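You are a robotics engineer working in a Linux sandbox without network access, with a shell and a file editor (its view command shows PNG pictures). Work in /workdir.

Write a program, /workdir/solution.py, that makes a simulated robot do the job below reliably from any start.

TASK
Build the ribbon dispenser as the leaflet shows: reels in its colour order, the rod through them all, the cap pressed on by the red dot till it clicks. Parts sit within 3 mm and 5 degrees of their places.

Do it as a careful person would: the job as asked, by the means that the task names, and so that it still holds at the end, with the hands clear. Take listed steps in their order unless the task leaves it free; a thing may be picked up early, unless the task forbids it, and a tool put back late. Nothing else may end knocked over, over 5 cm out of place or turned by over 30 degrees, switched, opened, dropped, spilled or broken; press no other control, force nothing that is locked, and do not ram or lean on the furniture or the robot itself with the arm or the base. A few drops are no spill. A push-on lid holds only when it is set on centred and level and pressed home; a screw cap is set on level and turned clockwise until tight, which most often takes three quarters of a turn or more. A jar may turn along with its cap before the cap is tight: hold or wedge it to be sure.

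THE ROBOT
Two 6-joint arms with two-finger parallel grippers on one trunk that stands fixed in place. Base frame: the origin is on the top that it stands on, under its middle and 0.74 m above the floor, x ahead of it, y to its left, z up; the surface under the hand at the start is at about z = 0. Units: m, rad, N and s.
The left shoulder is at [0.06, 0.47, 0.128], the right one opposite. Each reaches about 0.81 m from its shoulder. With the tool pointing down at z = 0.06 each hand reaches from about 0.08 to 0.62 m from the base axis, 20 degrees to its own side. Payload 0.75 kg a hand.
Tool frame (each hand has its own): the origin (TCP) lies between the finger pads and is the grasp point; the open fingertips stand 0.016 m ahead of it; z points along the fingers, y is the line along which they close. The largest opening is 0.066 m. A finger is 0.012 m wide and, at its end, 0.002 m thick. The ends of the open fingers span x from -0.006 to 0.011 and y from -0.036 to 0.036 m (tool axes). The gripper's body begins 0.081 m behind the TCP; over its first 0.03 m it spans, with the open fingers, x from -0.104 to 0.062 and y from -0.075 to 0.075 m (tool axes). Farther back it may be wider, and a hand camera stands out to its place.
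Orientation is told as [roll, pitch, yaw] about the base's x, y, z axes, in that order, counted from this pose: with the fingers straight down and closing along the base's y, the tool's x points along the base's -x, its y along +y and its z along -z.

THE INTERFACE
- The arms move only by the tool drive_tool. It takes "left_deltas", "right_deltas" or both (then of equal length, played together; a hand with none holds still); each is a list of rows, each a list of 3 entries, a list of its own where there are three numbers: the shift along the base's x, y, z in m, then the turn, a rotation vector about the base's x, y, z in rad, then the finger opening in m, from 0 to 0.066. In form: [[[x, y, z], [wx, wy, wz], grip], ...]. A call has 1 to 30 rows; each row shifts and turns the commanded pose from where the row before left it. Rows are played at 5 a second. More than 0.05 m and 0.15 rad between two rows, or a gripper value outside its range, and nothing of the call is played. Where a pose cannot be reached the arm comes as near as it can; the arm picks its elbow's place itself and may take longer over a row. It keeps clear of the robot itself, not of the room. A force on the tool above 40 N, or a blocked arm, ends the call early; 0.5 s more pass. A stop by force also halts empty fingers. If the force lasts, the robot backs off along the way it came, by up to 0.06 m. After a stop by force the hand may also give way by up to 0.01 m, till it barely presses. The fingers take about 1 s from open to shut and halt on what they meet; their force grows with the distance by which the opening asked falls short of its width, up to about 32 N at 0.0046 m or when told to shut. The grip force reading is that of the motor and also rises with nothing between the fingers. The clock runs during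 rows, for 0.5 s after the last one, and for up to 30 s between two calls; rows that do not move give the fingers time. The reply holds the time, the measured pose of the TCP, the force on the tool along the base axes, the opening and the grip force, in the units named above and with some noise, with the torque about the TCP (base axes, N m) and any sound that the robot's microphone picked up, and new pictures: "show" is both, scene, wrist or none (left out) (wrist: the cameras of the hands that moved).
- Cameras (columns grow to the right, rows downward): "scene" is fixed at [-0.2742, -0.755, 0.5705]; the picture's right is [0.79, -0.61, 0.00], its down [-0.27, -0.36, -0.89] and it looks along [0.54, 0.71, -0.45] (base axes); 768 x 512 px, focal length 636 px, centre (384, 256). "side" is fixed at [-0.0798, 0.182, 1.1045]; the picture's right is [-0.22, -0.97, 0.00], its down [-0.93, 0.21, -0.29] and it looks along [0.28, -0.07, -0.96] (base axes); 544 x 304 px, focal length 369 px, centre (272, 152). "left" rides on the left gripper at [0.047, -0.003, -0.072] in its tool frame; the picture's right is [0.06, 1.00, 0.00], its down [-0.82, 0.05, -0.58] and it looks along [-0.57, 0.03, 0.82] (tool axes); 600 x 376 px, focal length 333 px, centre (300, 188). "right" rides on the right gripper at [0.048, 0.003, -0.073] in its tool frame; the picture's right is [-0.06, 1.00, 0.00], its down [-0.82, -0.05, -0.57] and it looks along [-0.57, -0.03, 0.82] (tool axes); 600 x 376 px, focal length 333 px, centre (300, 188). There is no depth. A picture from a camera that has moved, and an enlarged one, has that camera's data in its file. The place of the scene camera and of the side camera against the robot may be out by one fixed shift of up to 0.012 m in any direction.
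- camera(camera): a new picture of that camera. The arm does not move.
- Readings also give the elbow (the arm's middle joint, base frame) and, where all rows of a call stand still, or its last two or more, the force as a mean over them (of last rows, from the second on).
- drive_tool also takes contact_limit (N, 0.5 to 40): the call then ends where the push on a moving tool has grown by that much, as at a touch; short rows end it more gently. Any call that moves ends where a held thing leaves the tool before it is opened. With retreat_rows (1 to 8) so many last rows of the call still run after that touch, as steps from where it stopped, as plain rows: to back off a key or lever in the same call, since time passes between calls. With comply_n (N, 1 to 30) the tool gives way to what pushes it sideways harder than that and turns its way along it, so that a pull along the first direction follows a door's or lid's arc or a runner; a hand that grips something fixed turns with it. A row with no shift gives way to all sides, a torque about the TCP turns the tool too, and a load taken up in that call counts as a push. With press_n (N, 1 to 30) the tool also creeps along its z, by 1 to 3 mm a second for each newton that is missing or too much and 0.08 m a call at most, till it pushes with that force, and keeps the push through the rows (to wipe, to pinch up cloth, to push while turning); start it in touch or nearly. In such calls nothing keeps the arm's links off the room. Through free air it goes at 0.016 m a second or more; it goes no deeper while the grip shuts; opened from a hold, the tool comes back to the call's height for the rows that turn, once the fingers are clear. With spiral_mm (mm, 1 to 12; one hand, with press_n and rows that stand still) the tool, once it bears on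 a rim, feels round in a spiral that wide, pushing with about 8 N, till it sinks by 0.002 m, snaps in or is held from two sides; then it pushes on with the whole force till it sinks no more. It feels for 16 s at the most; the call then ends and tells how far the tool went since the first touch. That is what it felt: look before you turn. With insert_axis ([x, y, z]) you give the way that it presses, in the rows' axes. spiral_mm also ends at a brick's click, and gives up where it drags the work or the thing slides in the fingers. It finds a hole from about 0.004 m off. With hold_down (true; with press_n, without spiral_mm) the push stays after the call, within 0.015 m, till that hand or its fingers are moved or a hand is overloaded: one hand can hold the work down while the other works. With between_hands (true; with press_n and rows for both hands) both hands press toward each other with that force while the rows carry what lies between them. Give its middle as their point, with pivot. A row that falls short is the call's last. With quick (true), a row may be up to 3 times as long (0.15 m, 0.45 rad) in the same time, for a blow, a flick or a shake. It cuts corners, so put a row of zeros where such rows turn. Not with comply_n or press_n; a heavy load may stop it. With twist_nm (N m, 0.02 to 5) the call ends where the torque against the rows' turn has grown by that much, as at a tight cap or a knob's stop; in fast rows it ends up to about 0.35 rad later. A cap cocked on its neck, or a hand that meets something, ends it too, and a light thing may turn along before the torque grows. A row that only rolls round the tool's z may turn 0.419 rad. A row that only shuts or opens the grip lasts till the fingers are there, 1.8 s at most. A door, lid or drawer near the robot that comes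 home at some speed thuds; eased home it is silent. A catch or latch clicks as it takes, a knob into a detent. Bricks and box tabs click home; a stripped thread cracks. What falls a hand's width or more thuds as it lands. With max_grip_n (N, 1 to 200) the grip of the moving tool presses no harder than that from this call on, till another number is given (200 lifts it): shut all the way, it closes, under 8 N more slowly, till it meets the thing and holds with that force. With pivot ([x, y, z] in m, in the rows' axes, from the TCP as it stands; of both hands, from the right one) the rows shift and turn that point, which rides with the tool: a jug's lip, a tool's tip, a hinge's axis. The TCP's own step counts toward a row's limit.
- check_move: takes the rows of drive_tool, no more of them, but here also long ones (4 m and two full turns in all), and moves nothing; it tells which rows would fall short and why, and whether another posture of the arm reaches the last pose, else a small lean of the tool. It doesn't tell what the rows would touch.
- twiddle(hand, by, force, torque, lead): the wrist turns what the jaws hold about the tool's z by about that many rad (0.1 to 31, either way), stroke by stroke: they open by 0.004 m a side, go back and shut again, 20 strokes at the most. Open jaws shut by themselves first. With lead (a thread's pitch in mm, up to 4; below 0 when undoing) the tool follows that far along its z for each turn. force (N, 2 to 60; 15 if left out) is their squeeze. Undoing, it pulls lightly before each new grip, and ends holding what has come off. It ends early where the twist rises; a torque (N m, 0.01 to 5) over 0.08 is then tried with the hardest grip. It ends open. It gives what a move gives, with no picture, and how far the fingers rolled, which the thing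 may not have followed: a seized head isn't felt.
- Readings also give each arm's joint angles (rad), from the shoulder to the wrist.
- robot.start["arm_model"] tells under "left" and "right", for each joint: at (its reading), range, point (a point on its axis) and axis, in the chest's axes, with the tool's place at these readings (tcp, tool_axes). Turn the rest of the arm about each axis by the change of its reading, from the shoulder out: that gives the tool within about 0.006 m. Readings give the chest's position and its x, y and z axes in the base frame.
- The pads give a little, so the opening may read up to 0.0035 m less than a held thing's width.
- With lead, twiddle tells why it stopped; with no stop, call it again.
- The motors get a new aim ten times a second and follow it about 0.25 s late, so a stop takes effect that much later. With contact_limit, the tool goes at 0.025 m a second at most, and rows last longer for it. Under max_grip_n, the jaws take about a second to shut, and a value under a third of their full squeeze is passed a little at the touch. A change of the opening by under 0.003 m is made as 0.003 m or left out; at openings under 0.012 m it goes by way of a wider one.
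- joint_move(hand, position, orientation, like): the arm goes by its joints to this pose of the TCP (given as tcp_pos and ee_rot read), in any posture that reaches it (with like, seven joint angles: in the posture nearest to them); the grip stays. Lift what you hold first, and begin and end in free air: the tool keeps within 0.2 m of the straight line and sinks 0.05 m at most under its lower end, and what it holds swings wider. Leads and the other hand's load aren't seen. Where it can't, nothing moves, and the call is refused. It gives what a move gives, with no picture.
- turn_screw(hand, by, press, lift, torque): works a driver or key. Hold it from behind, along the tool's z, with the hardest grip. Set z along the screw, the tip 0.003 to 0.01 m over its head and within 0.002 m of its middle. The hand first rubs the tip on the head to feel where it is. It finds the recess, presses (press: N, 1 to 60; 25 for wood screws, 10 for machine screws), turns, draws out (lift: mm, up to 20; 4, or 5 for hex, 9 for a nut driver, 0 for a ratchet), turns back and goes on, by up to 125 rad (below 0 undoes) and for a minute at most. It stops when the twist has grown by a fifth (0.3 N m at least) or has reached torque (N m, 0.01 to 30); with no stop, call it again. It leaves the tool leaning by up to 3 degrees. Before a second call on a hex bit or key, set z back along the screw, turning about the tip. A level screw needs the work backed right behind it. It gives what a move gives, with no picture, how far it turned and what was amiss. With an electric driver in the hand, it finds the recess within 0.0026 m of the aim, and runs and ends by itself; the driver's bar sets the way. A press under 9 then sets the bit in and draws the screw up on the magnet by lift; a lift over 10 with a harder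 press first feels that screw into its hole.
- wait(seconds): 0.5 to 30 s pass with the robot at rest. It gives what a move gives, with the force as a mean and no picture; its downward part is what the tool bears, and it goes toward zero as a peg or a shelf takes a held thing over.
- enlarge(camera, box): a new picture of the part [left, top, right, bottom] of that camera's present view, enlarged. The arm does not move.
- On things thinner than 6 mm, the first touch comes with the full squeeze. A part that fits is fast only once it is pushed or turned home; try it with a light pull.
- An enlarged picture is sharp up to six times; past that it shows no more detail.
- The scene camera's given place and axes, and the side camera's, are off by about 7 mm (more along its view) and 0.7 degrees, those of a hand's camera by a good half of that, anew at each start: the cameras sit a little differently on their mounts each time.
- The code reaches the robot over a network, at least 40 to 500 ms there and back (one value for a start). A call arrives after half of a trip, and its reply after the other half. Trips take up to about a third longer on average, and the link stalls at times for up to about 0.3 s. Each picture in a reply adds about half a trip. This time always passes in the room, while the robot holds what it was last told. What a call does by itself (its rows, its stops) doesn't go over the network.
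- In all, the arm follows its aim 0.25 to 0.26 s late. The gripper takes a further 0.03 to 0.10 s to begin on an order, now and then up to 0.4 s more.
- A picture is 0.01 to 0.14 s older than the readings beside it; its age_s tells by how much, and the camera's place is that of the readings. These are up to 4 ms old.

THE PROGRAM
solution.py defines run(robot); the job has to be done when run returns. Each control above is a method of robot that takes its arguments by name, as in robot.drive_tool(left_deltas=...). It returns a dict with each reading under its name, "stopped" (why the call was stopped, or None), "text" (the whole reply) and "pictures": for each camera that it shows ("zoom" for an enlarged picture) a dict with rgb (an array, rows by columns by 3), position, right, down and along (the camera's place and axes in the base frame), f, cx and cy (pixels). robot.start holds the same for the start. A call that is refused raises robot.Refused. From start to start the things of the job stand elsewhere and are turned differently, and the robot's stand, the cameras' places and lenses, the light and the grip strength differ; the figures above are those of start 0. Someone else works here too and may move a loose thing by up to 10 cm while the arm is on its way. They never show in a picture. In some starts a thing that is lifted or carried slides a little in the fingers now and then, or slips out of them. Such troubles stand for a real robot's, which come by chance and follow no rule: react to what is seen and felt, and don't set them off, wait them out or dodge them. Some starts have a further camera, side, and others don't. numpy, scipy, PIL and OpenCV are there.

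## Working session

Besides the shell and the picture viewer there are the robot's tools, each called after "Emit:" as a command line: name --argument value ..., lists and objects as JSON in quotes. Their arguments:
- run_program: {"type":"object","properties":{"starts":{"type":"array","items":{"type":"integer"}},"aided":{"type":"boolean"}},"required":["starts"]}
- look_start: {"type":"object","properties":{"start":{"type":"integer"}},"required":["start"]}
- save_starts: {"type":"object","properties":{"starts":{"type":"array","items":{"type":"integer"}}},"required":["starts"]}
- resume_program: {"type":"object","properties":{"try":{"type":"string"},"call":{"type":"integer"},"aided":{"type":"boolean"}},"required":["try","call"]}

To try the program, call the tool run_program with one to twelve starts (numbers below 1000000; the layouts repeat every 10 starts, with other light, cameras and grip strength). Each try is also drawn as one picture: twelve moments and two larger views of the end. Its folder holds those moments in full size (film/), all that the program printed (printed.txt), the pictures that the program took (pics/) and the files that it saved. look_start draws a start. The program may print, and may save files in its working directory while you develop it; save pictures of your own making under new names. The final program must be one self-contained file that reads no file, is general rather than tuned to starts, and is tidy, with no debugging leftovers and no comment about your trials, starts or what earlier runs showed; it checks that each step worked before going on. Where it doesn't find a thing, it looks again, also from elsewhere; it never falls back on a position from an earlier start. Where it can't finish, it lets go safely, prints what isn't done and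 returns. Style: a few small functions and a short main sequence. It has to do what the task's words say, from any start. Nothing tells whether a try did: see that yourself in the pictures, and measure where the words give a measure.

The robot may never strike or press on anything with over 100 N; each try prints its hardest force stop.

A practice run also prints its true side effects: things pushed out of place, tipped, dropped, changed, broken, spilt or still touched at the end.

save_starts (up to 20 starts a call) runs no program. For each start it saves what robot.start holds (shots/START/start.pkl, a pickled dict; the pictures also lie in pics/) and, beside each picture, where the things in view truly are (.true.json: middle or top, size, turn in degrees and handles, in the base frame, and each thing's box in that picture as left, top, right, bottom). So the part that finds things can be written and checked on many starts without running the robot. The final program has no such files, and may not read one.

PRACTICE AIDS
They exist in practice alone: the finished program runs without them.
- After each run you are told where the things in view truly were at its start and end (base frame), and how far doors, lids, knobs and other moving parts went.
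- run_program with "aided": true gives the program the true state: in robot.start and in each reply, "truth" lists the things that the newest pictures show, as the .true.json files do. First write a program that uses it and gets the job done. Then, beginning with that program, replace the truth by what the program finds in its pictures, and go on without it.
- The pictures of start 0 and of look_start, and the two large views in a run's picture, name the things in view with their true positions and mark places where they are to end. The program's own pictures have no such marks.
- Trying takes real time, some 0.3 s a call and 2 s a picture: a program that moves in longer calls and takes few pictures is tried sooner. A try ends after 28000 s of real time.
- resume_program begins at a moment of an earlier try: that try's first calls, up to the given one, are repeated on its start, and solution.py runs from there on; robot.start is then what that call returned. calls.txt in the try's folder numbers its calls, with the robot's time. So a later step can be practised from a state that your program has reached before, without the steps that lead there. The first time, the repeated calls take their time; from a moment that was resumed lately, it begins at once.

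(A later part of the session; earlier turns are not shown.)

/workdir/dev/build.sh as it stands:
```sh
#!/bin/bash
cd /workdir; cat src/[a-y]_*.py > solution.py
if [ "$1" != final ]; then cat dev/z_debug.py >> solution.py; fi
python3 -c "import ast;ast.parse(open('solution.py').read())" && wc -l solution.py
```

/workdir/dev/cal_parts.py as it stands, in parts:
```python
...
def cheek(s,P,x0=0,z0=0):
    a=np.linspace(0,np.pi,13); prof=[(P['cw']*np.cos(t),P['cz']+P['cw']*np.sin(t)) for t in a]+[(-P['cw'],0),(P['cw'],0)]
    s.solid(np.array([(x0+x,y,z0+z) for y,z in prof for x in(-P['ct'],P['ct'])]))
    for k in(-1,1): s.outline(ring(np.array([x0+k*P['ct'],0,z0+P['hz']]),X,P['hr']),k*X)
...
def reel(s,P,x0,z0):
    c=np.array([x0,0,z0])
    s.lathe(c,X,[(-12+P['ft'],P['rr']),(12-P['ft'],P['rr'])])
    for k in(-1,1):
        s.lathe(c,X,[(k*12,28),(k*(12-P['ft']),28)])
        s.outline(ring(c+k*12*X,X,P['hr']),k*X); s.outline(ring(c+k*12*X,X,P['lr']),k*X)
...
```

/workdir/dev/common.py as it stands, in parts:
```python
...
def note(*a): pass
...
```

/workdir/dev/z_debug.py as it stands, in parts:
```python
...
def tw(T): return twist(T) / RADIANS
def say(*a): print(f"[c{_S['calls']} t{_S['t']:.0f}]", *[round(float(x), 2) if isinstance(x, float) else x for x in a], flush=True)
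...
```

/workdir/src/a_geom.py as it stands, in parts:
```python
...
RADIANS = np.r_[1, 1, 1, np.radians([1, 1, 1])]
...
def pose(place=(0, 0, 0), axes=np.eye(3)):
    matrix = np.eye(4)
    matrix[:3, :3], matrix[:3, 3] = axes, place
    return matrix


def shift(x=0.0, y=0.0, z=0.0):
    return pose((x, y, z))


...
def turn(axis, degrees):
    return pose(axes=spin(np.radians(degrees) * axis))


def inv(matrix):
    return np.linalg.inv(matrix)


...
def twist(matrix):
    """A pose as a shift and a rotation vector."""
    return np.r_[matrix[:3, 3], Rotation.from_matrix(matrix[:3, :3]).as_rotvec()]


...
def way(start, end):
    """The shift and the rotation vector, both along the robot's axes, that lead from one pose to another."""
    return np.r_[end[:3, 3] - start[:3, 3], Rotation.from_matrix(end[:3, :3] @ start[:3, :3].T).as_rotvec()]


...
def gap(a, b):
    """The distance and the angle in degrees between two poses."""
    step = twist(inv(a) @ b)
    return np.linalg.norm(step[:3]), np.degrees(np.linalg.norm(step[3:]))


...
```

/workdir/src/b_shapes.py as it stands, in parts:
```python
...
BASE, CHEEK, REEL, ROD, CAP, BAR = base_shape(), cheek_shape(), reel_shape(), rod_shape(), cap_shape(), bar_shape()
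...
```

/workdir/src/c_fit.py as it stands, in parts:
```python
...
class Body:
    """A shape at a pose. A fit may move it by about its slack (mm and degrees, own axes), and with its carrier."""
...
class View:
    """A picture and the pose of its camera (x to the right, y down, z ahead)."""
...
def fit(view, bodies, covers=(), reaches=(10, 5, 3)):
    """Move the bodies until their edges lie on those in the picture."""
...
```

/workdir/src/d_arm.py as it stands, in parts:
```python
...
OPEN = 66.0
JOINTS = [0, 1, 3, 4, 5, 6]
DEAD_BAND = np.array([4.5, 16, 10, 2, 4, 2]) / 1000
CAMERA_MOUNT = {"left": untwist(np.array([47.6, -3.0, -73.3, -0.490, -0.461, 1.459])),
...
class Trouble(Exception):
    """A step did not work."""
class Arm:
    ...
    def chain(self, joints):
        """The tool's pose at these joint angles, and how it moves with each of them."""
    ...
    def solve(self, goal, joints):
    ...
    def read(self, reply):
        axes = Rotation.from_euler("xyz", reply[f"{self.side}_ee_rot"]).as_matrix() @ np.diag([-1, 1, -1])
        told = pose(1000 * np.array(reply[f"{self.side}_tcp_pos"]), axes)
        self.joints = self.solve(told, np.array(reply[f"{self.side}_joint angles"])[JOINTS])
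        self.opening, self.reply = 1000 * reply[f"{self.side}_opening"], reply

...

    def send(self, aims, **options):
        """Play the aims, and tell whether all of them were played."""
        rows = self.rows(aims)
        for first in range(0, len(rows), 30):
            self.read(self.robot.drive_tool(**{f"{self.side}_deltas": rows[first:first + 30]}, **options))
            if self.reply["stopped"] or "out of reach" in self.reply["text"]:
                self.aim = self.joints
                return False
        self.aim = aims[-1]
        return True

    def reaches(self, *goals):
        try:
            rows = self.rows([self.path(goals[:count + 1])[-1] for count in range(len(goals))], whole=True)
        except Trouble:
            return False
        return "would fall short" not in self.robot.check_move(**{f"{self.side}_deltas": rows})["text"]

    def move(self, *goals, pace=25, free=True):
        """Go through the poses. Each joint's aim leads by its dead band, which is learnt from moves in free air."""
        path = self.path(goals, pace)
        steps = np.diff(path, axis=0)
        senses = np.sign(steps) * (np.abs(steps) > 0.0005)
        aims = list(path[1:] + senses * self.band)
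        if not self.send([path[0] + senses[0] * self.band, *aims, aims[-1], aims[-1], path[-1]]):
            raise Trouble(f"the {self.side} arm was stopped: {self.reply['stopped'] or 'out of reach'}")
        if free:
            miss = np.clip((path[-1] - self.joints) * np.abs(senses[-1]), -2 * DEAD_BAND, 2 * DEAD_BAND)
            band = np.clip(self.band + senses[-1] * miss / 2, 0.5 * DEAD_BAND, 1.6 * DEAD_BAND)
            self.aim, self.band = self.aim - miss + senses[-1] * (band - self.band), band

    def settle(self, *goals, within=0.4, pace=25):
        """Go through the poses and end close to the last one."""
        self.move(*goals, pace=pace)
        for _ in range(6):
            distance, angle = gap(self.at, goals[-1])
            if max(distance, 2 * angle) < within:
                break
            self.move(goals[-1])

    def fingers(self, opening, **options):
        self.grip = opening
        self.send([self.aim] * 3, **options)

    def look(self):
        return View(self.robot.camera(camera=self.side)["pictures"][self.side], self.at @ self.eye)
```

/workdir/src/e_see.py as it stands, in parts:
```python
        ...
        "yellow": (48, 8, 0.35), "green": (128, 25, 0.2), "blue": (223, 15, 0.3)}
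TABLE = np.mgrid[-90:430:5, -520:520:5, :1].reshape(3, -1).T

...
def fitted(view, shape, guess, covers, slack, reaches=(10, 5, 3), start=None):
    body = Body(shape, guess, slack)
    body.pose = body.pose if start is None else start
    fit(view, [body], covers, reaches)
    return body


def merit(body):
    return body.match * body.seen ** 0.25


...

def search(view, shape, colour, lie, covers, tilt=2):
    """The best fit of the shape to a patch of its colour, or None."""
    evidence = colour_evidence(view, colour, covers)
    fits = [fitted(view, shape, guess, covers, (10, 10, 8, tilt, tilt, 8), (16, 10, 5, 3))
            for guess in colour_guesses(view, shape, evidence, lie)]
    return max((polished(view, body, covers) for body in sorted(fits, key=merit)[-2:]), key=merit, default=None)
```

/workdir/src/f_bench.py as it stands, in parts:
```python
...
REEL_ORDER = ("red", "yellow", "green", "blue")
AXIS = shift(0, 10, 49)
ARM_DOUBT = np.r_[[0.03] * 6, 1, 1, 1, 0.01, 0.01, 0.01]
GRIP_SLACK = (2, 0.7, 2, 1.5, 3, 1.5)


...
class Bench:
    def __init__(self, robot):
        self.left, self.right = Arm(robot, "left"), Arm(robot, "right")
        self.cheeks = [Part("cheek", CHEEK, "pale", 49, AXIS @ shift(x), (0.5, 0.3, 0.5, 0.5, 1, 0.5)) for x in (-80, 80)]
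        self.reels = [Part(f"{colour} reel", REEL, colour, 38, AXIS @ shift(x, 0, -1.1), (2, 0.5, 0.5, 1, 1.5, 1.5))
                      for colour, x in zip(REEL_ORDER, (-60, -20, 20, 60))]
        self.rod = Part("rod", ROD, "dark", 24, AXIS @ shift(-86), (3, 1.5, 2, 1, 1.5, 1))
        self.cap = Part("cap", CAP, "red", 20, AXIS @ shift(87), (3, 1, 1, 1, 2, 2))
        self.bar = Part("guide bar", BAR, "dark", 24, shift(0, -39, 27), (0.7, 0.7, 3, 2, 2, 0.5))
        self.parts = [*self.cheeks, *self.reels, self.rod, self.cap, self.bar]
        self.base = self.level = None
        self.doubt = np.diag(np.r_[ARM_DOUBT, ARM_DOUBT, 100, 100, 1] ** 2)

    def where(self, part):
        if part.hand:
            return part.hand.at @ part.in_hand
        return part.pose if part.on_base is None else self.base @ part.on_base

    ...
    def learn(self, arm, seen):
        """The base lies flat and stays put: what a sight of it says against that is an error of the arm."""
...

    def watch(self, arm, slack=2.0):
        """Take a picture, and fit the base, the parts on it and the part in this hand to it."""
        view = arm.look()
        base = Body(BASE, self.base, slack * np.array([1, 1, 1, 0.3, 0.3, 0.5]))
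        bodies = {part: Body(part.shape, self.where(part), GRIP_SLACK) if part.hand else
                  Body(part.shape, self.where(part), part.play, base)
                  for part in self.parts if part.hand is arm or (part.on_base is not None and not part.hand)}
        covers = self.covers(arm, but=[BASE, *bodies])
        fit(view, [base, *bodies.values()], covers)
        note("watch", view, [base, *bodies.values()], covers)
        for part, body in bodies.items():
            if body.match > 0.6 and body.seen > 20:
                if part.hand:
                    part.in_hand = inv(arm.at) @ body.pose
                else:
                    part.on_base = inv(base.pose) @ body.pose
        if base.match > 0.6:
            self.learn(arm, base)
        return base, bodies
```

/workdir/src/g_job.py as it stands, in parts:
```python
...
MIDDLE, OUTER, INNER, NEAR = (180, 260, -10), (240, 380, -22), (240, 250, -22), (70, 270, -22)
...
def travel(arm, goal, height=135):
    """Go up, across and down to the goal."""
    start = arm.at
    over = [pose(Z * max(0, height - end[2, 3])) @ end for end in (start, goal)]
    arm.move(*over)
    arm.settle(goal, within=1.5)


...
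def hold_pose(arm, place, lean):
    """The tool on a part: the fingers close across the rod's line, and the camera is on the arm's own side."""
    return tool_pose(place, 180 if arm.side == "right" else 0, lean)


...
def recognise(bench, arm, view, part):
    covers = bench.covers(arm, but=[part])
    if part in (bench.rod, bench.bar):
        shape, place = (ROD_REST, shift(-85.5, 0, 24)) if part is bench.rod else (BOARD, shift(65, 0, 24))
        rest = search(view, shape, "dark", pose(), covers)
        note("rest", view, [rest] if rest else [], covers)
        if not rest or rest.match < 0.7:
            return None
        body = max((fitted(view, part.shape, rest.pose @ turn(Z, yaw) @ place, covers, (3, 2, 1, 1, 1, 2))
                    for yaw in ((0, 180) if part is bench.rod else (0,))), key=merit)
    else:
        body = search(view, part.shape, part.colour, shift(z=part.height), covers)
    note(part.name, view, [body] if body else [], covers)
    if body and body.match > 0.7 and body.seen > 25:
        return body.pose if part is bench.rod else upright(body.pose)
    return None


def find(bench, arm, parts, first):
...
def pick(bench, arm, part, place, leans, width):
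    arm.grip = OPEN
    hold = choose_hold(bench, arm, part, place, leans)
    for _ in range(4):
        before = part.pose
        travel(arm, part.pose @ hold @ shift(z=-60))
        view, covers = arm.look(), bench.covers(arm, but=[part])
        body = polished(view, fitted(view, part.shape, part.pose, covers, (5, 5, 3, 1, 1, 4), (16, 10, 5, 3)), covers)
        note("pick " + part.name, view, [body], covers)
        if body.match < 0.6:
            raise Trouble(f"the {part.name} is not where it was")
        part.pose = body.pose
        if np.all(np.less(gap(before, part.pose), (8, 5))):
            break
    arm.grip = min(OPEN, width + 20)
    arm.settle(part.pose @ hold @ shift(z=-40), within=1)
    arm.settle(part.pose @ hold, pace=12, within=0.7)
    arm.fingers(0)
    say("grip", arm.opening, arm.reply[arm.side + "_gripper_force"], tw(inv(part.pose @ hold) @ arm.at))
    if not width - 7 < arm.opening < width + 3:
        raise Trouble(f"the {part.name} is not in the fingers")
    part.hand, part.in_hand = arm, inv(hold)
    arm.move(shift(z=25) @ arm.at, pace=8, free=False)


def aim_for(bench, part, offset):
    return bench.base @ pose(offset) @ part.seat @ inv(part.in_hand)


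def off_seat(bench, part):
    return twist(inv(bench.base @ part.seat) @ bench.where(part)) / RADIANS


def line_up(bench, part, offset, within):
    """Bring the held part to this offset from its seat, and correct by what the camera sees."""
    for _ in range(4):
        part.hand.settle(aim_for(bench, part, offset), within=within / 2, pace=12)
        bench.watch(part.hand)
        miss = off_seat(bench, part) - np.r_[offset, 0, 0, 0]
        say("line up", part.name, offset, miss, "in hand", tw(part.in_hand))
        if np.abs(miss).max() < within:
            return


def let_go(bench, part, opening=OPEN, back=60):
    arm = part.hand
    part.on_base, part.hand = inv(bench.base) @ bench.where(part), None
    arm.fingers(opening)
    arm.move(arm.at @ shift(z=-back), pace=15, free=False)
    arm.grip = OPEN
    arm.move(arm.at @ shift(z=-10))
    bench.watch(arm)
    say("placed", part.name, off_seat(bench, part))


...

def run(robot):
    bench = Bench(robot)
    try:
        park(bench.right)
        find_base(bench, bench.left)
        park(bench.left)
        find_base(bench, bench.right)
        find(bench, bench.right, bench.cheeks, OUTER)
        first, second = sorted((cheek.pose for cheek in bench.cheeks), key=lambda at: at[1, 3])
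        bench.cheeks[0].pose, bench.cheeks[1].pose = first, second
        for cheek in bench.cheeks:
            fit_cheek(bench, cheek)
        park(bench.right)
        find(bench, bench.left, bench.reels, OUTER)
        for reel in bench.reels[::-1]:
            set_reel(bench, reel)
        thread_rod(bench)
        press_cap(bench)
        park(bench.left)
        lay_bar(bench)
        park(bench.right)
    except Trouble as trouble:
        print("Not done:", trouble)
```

View /workdir/dev/m1.png

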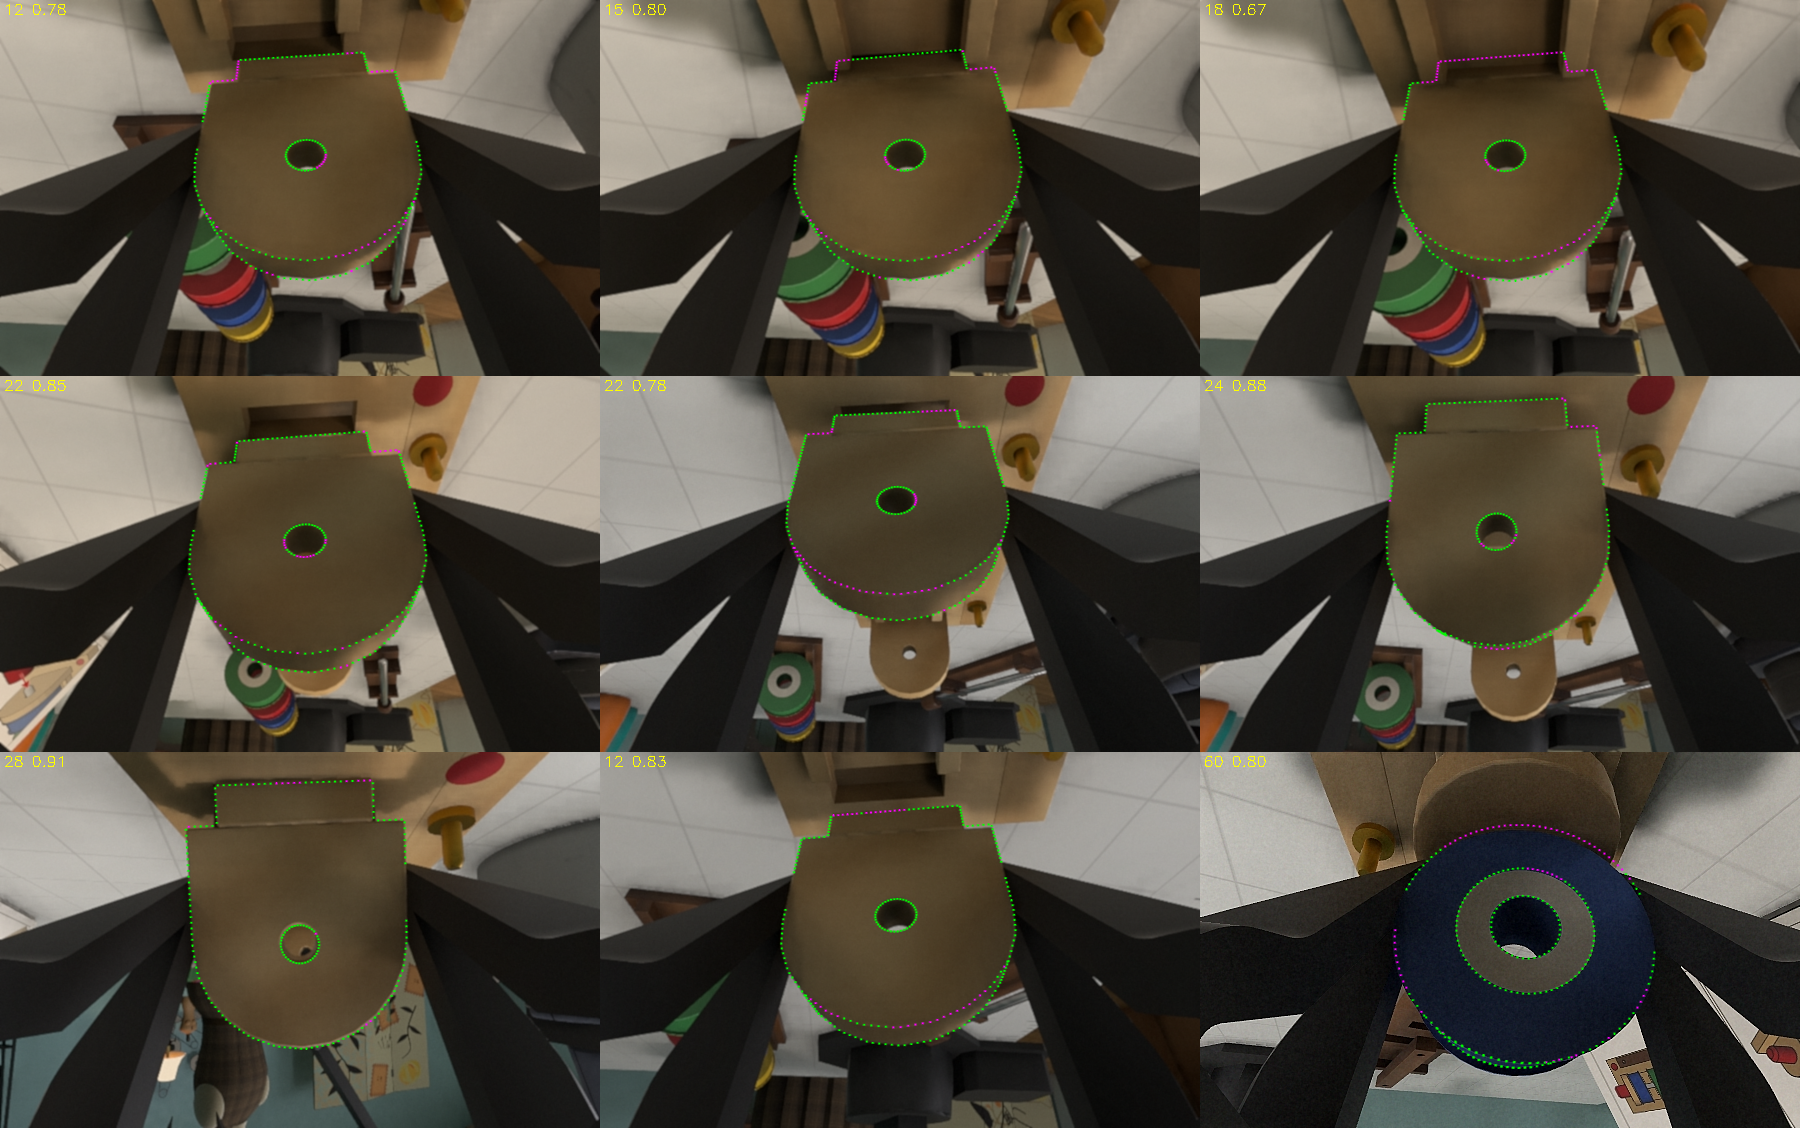

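```bash
cd /workdir; python3 - <<'E'
def sub(f,a,b):
    s=open(f).read(); assert s.count(a)==1,(f,a,s.count(a)); open(f,'w').write(s.replace(a,b))
f='src/d_arm.py'
sub(f,'np.array([4.5, 16, 10, 2, 4, 2]) / 1000','np.array([3, 17, 7.5, 1.3, 3.2, 1.5]) / 1000')
s=open(f).read()
a=s.index('    def send('); b=s.index('    def reaches')
s=s[:a]+s[b:]
a=s.index('    def move(')
s=s[:a]+'''    def move(self, *goals, pace=25, free=True):
        """Go through the poses. Each joint's aim leads by its dead band; in free air, sag and band are learnt."""
        path = self.path(goals, pace)
        steps = np.diff(path, axis=0)
        senses = np.sign(steps) * (np.abs(steps) > 0.0005)
        aims = list(path[1:] + senses * self.band)
        play({self: [path[0] + senses[0] * self.band, *aims, aims[-1], aims[-1], path[-1]]})
        if free:
            miss = np.clip((path[-1] - self.joints) * np.abs(senses[-1]), -0.025, 0.025)
            far = np.abs(path[-1] - path[0]).max() > 0.1
            self.aim = self.aim - (0.8 if far else 0.5) * miss
            self.band = np.clip(self.band + 0.1 * senses[-1] * miss * (not far), 0.6 * DEAD_BAND, 1.6 * DEAD_BAND)

    def settle(self, *goals, within=1.2, pace=25):
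        """Go through the poses and end close to the last one."""
        self.move(*goals, pace=pace)
        for _ in range(7):
            distance, angle = gap(self.at, goals[-1])
            if max(distance, 2 * angle) < within:
                break
            self.move(goals[-1])

    def fingers(self, opening):
        self.grip = opening
        play({self: [self.aim] * 3})

    def look(self):
        return View(self.robot.camera(camera=self.side)["pictures"][self.side], self.at @ self.eye)


def play(plans):
    """Move the arms together through their joint aims, and give the robot's reply."""
    rows = {arm: arm.rows(aims) for arm, aims in plans.items()}
    for first in range(0, max(map(len, rows.values())), 30):
        reply = next(iter(plans)).robot.drive_tool(**{f"{arm.side}_deltas": rows[arm][first:first + 30] for arm in plans})
        cut_short = reply["stopped"] or "out of reach" in reply["text"]
        for arm, aims in plans.items():
            arm.read(reply)
            arm.aim = arm.joints if cut_short else aims[-1]
        if cut_short:
            raise Trouble(f"a move was cut short: {reply['stopped'] or 'out of reach'}")
    return reply
'''
open(f,'w').write(s)

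f='src/e_see.py'
sub(f,'''def search(view''','''def fit_in_hand(view, shape, guess, tool, covers):
    """Fit a held part, which may have slid and turned between the fingers."""
    body = fitted(view, shape, guess, covers, GRIP_SLACK)
    if body.match > 0.88:
        return body
    slid = [tool @ shift(x, 0, z) @ turn(Y, pitch) @ inv(tool) @ guess
            for x, z, pitch in itertools.product(range(-8, 9, 4), range(-6, 16, 3), (-14, 0, 14))]
    best = max((fitted(view, shape, at, covers, GRIP_SLACK) for at in slid), key=merit)
    return best if merit(best) > 1.1 * merit(body) else body


def search(view''')
sub(f,'TABLE = np.mgrid','GRIP_SLACK = (2, 0.7, 2, 1.5, 3, 1.5)\nTABLE = np.mgrid')
f='src/f_bench.py'
sub(f,'GRIP_SLACK = (2, 0.7, 2, 1.5, 3, 1.5)\n','')
sub(f,'AXIS = shift(0, 10, 49)','AXIS = shift(0, 10, 48.5)')
sub(f,'AXIS @ shift(x, 0, -1.1)','AXIS @ shift(x)')
s=open(f).read()
a=s.index('    def watch(')
s=s[:a]+'''    def watch(self, arm, slack=2.0):
        """Take a picture, and fit the base, the parts on it and the part in this hand to it."""
        view = arm.look()
        base = Body(BASE, self.base, slack * np.array([1, 1, 1, 0.3, 0.3, 0.5]))
        bodies = {part: Body(part.shape, self.where(part), part.play, base) for part in self.parts
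                  if part.on_base is not None and not part.hand}
        for part in (part for part in self.parts if part.hand is arm):
            bodies[part] = fit_in_hand(view, part.shape, self.where(part), arm.at, self.covers(arm, but=[part]))
        covers = self.covers(arm, but=[BASE, *bodies])
        fit(view, [base, *bodies.values()], covers)
        note("watch", view, [base, *bodies.values()], covers)
        for part, body in bodies.items():
            part.sight = body
            if body.match > 0.6 and body.seen > 20:
                if part.hand:
                    part.in_hand = inv(arm.at) @ body.pose
                else:
                    part.on_base = inv(base.pose) @ body.pose
        if base.match > 0.6:
            self.learn(arm, base)
        return base, bodies
'''
open(f,'w').write(s)

f='src/g_job.py'
sub(f,'arm.settle(goal, within=1.5)','arm.settle(goal, within=2.5)')
sub(f,'rest.match < 0.7','rest.match < 0.8')
s=open(f).read()
a=s.index('    arm.grip = min(OPEN, width + 20)'); b=s.index('def run(robot)')
s=s[:a]+'''    arm.grip = min(OPEN, width + 20)
    arm.settle(part.pose @ hold @ shift(z=-40), within=1.5)
    arm.settle(part.pose @ hold, pace=12)
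    arm.fingers(0)
    say("grip", arm.opening, arm.reply[arm.side + "_gripper_force"], tw(inv(part.pose @ hold) @ arm.at))
    if not width - 7 < arm.opening < width + 3:
        raise Trouble(f"the {part.name} is not in the fingers")
    part.hand, part.in_hand = arm, inv(hold)
    arm.move(shift(z=25) @ arm.at, pace=8, free=False)


def aim_for(bench, part, offset):
    return bench.base @ pose(offset) @ part.seat @ inv(part.in_hand)


def off_seat(bench, part):
    return twist(inv(bench.base @ part.seat) @ bench.where(part)) / RADIANS


def line_up(bench, part, offset, within):
    """Bring the held part to this offset from its seat, and correct by what the camera sees."""
    for _ in range(3):
        part.hand.settle(aim_for(bench, part, offset), within=within, pace=12)
        bench.watch(part.hand)
        miss = off_seat(bench, part) - np.r_[offset, 0, 0, 0]
        say("line up", part.name, np.array(offset), miss, "in hand", tw(part.in_hand))
        if np.abs(miss).max() < 1.3 * within:
            return


def enter(bench, part, outward, mouth, depth, within):
    """Start the held part into its hole, whose mouth it meets this far out from its seat."""
    for _ in range(8):
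        line_up(bench, part, (mouth + 2.5) * outward, within)
        part.hand.move(aim_for(bench, part, (mouth - depth) * outward), pace=3, free=False)
        say("enter", part.name, off_seat(bench, part), part.hand.reply[part.hand.side + "_force"])
        bench.watch(part.hand)
        say("entered", part.name, off_seat(bench, part), "in hand", tw(part.in_hand))
        if off_seat(bench, part)[:3] @ outward < mouth - 2.5:
            return
        part.hand.move(pose(bench.base[:3, :3] @ outward * 4) @ part.hand.at, free=False)
    raise Trouble(f"the {part.name} does not go in")


def let_go(bench, part, opening=OPEN, back=60):
    arm = part.hand
    part.on_base, part.hand = inv(bench.base) @ bench.where(part), None
    arm.fingers(opening)
    arm.move(arm.at @ shift(z=-back), pace=15, free=False)
    arm.grip = OPEN
    arm.move(arm.at @ shift(z=-10))
    bench.watch(arm)
    say("placed", part.name, off_seat(bench, part))


# ---------------------------------------------------------------- the steps of the leaflet

def fit_cheek(bench, cheek):
    arm, outward = bench.right, np.sign(cheek.seat[0, 3])
    pick(bench, arm, cheek, (0, 0, -3), (20, 25, 30, 15, 35, 10, 0), 56)
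    travel(arm, aim_for(bench, cheek, (2 * outward, 0, 35)))
    bench.watch(arm)
    line_up(bench, cheek, (outward, 0, 22), 2)
    enter(bench, cheek, Z, 10, 7, 0.7)
    for _ in range(4):
        arm.move(aim_for(bench, cheek, (0, 0, -1.5)), pace=3, free=False)
        say("home", off_seat(bench, cheek), arm.reply["right_force"])
        if off_seat(bench, cheek)[2] < 0.8:
            break
    let_go(bench, cheek)


def set_reel(bench, reel):
    arm, inward = bench.left, -6 * np.sign(reel.seat[0, 3]) * (abs(reel.seat[0, 3]) > 40)
    pick(bench, arm, reel, (0, 0, 3), (20, 25, 15, 30, 10, 35, 0), 55)
    travel(arm, aim_for(bench, reel, (inward, 0, 70)))
    bench.watch(arm)
    line_up(bench, reel, (inward, 0, 14), 2)
    arm.settle(aim_for(bench, reel, (0, 0, 10)))
    arm.settle(aim_for(bench, reel, (0, 0, 1.5)), pace=5)
    arm.move(aim_for(bench, reel, (0, 0, -1)), free=False)
    say("down", off_seat(bench, reel))
    let_go(bench, reel)


def slide(bench, part, end):
    start = off_seat(bench, part)[0]
    for x in np.linspace(start, end, int(abs(end - start) / 15) + 2)[1:]:
        part.hand.move(aim_for(bench, part, x * X), pace=6)
        say("slide", x, off_seat(bench, part), part.hand.reply[part.hand.side + "_force"])
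    bench.watch(part.hand)
    say("slid", off_seat(bench, part), "in hand", tw(part.in_hand))


def thread_rod(bench):
    arm, rod = bench.left, bench.rod
    find(bench, arm, [rod], NEAR)
    pick(bench, arm, rod, (55, 0, 3), (15, 20, 10, 5, 0), 8)
    travel(arm, aim_for(bench, rod, (-205, 0, 0)), height=100)
    bench.watch(arm)
    enter(bench, rod, -X, 187, 8, 1)
    slide(bench, rod, -130)
    slide(bench, rod, -72)
    let_go(bench, rod, 30)
    hold = hold_pose(arm, (-15, 0, 0), 20)
    travel(arm, bench.where(rod) @ hold @ shift(z=-50), height=100)
    bench.watch(arm)
    say("rod", off_seat(bench, rod))
    arm.grip = 40
    arm.settle(bench.where(rod) @ hold, pace=12)
    bench.watch(arm)
    say("rod", off_seat(bench, rod))
    arm.fingers(0)
    rod.hand, rod.in_hand = arm, inv(arm.at) @ bench.where(rod)
    bench.watch(arm)
    say("rod", off_seat(bench, rod))
    slide(bench, rod, -33)
    enter(bench, rod, -X, 27, 8, 1)
    slide(bench, rod, -0.5)


def squeeze(bench, holds, stride):
    """Both hands bear toward each other by one more stride, and keep to the line of their holds."""
    plans = {}
    for (arm, hold), sense in zip(holds.items(), (1, -1)):
        axis, stray = np.r_[sense * bench.base[:3, 0], 0, 0, 0], way(arm.at, hold)
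        step = stride * axis + 0.6 * (stray - (stray @ axis) * axis) + 0.3 * (stray @ axis) * axis * 0
        plans[arm] = [arm.aim + np.linalg.solve(arm.chain(arm.joints)[1], step)] * 2
    return play(plans)


def press_cap(bench):
    arm, cap = bench.right, bench.cap
    find(bench, arm, [cap], NEAR)
    pick(bench, arm, cap, (17, 0, 10), (20, 15, 10, 5, 0, -5), 22)
    travel(arm, aim_for(bench, cap, (30, 0, 0)), height=110)
    bench.watch(arm)
    line_up(bench, cap, (17, 0, 0), 0.8)
    slide(bench, cap, 9)
    holds = {hand: hand.at for hand in (bench.left, bench.right)}
    for step in range(20):
        reply = squeeze(bench, holds, 1.5)
        say("press", off_seat(bench, bench.rod), off_seat(bench, cap), np.array(reply["left_force"]) @ bench.base[:3, :3], np.array(reply["right_force"]) @ bench.base[:3, :3])
        if "click" in reply["text"] or max(np.linalg.norm(reply["left_force"]), np.linalg.norm(reply["right_force"])) > 34:
            say(reply["text"])
            break
    play({hand: [hand.aim + share * (hand.joints - hand.aim) for share in (0.3, 0.6, 1, 1)] for hand in holds})
    bench.watch(arm)
    say("pressed", off_seat(bench, bench.rod), off_seat(bench, cap))
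    let_go(bench, cap, 40)
    let_go(bench, bench.rod, 40)


def lay_bar(bench):
    arm, bar = bench.right, bench.bar
    find(bench, arm, [bar], OUTER)
    pick(bench, arm, bar, (0, 0, 12.5), (5, 0, 10, -5), 18)
    travel(arm, aim_for(bench, bar, (0, -4, 45)))
    bench.watch(arm)
    enter(bench, bar, Z, 14, 7, 0.8)
    let_go(bench, bar, 21)


'''+s[b:]
open(f,'w').write(s)
E
dev/build.sh
```

```text
1010 solution.py
```

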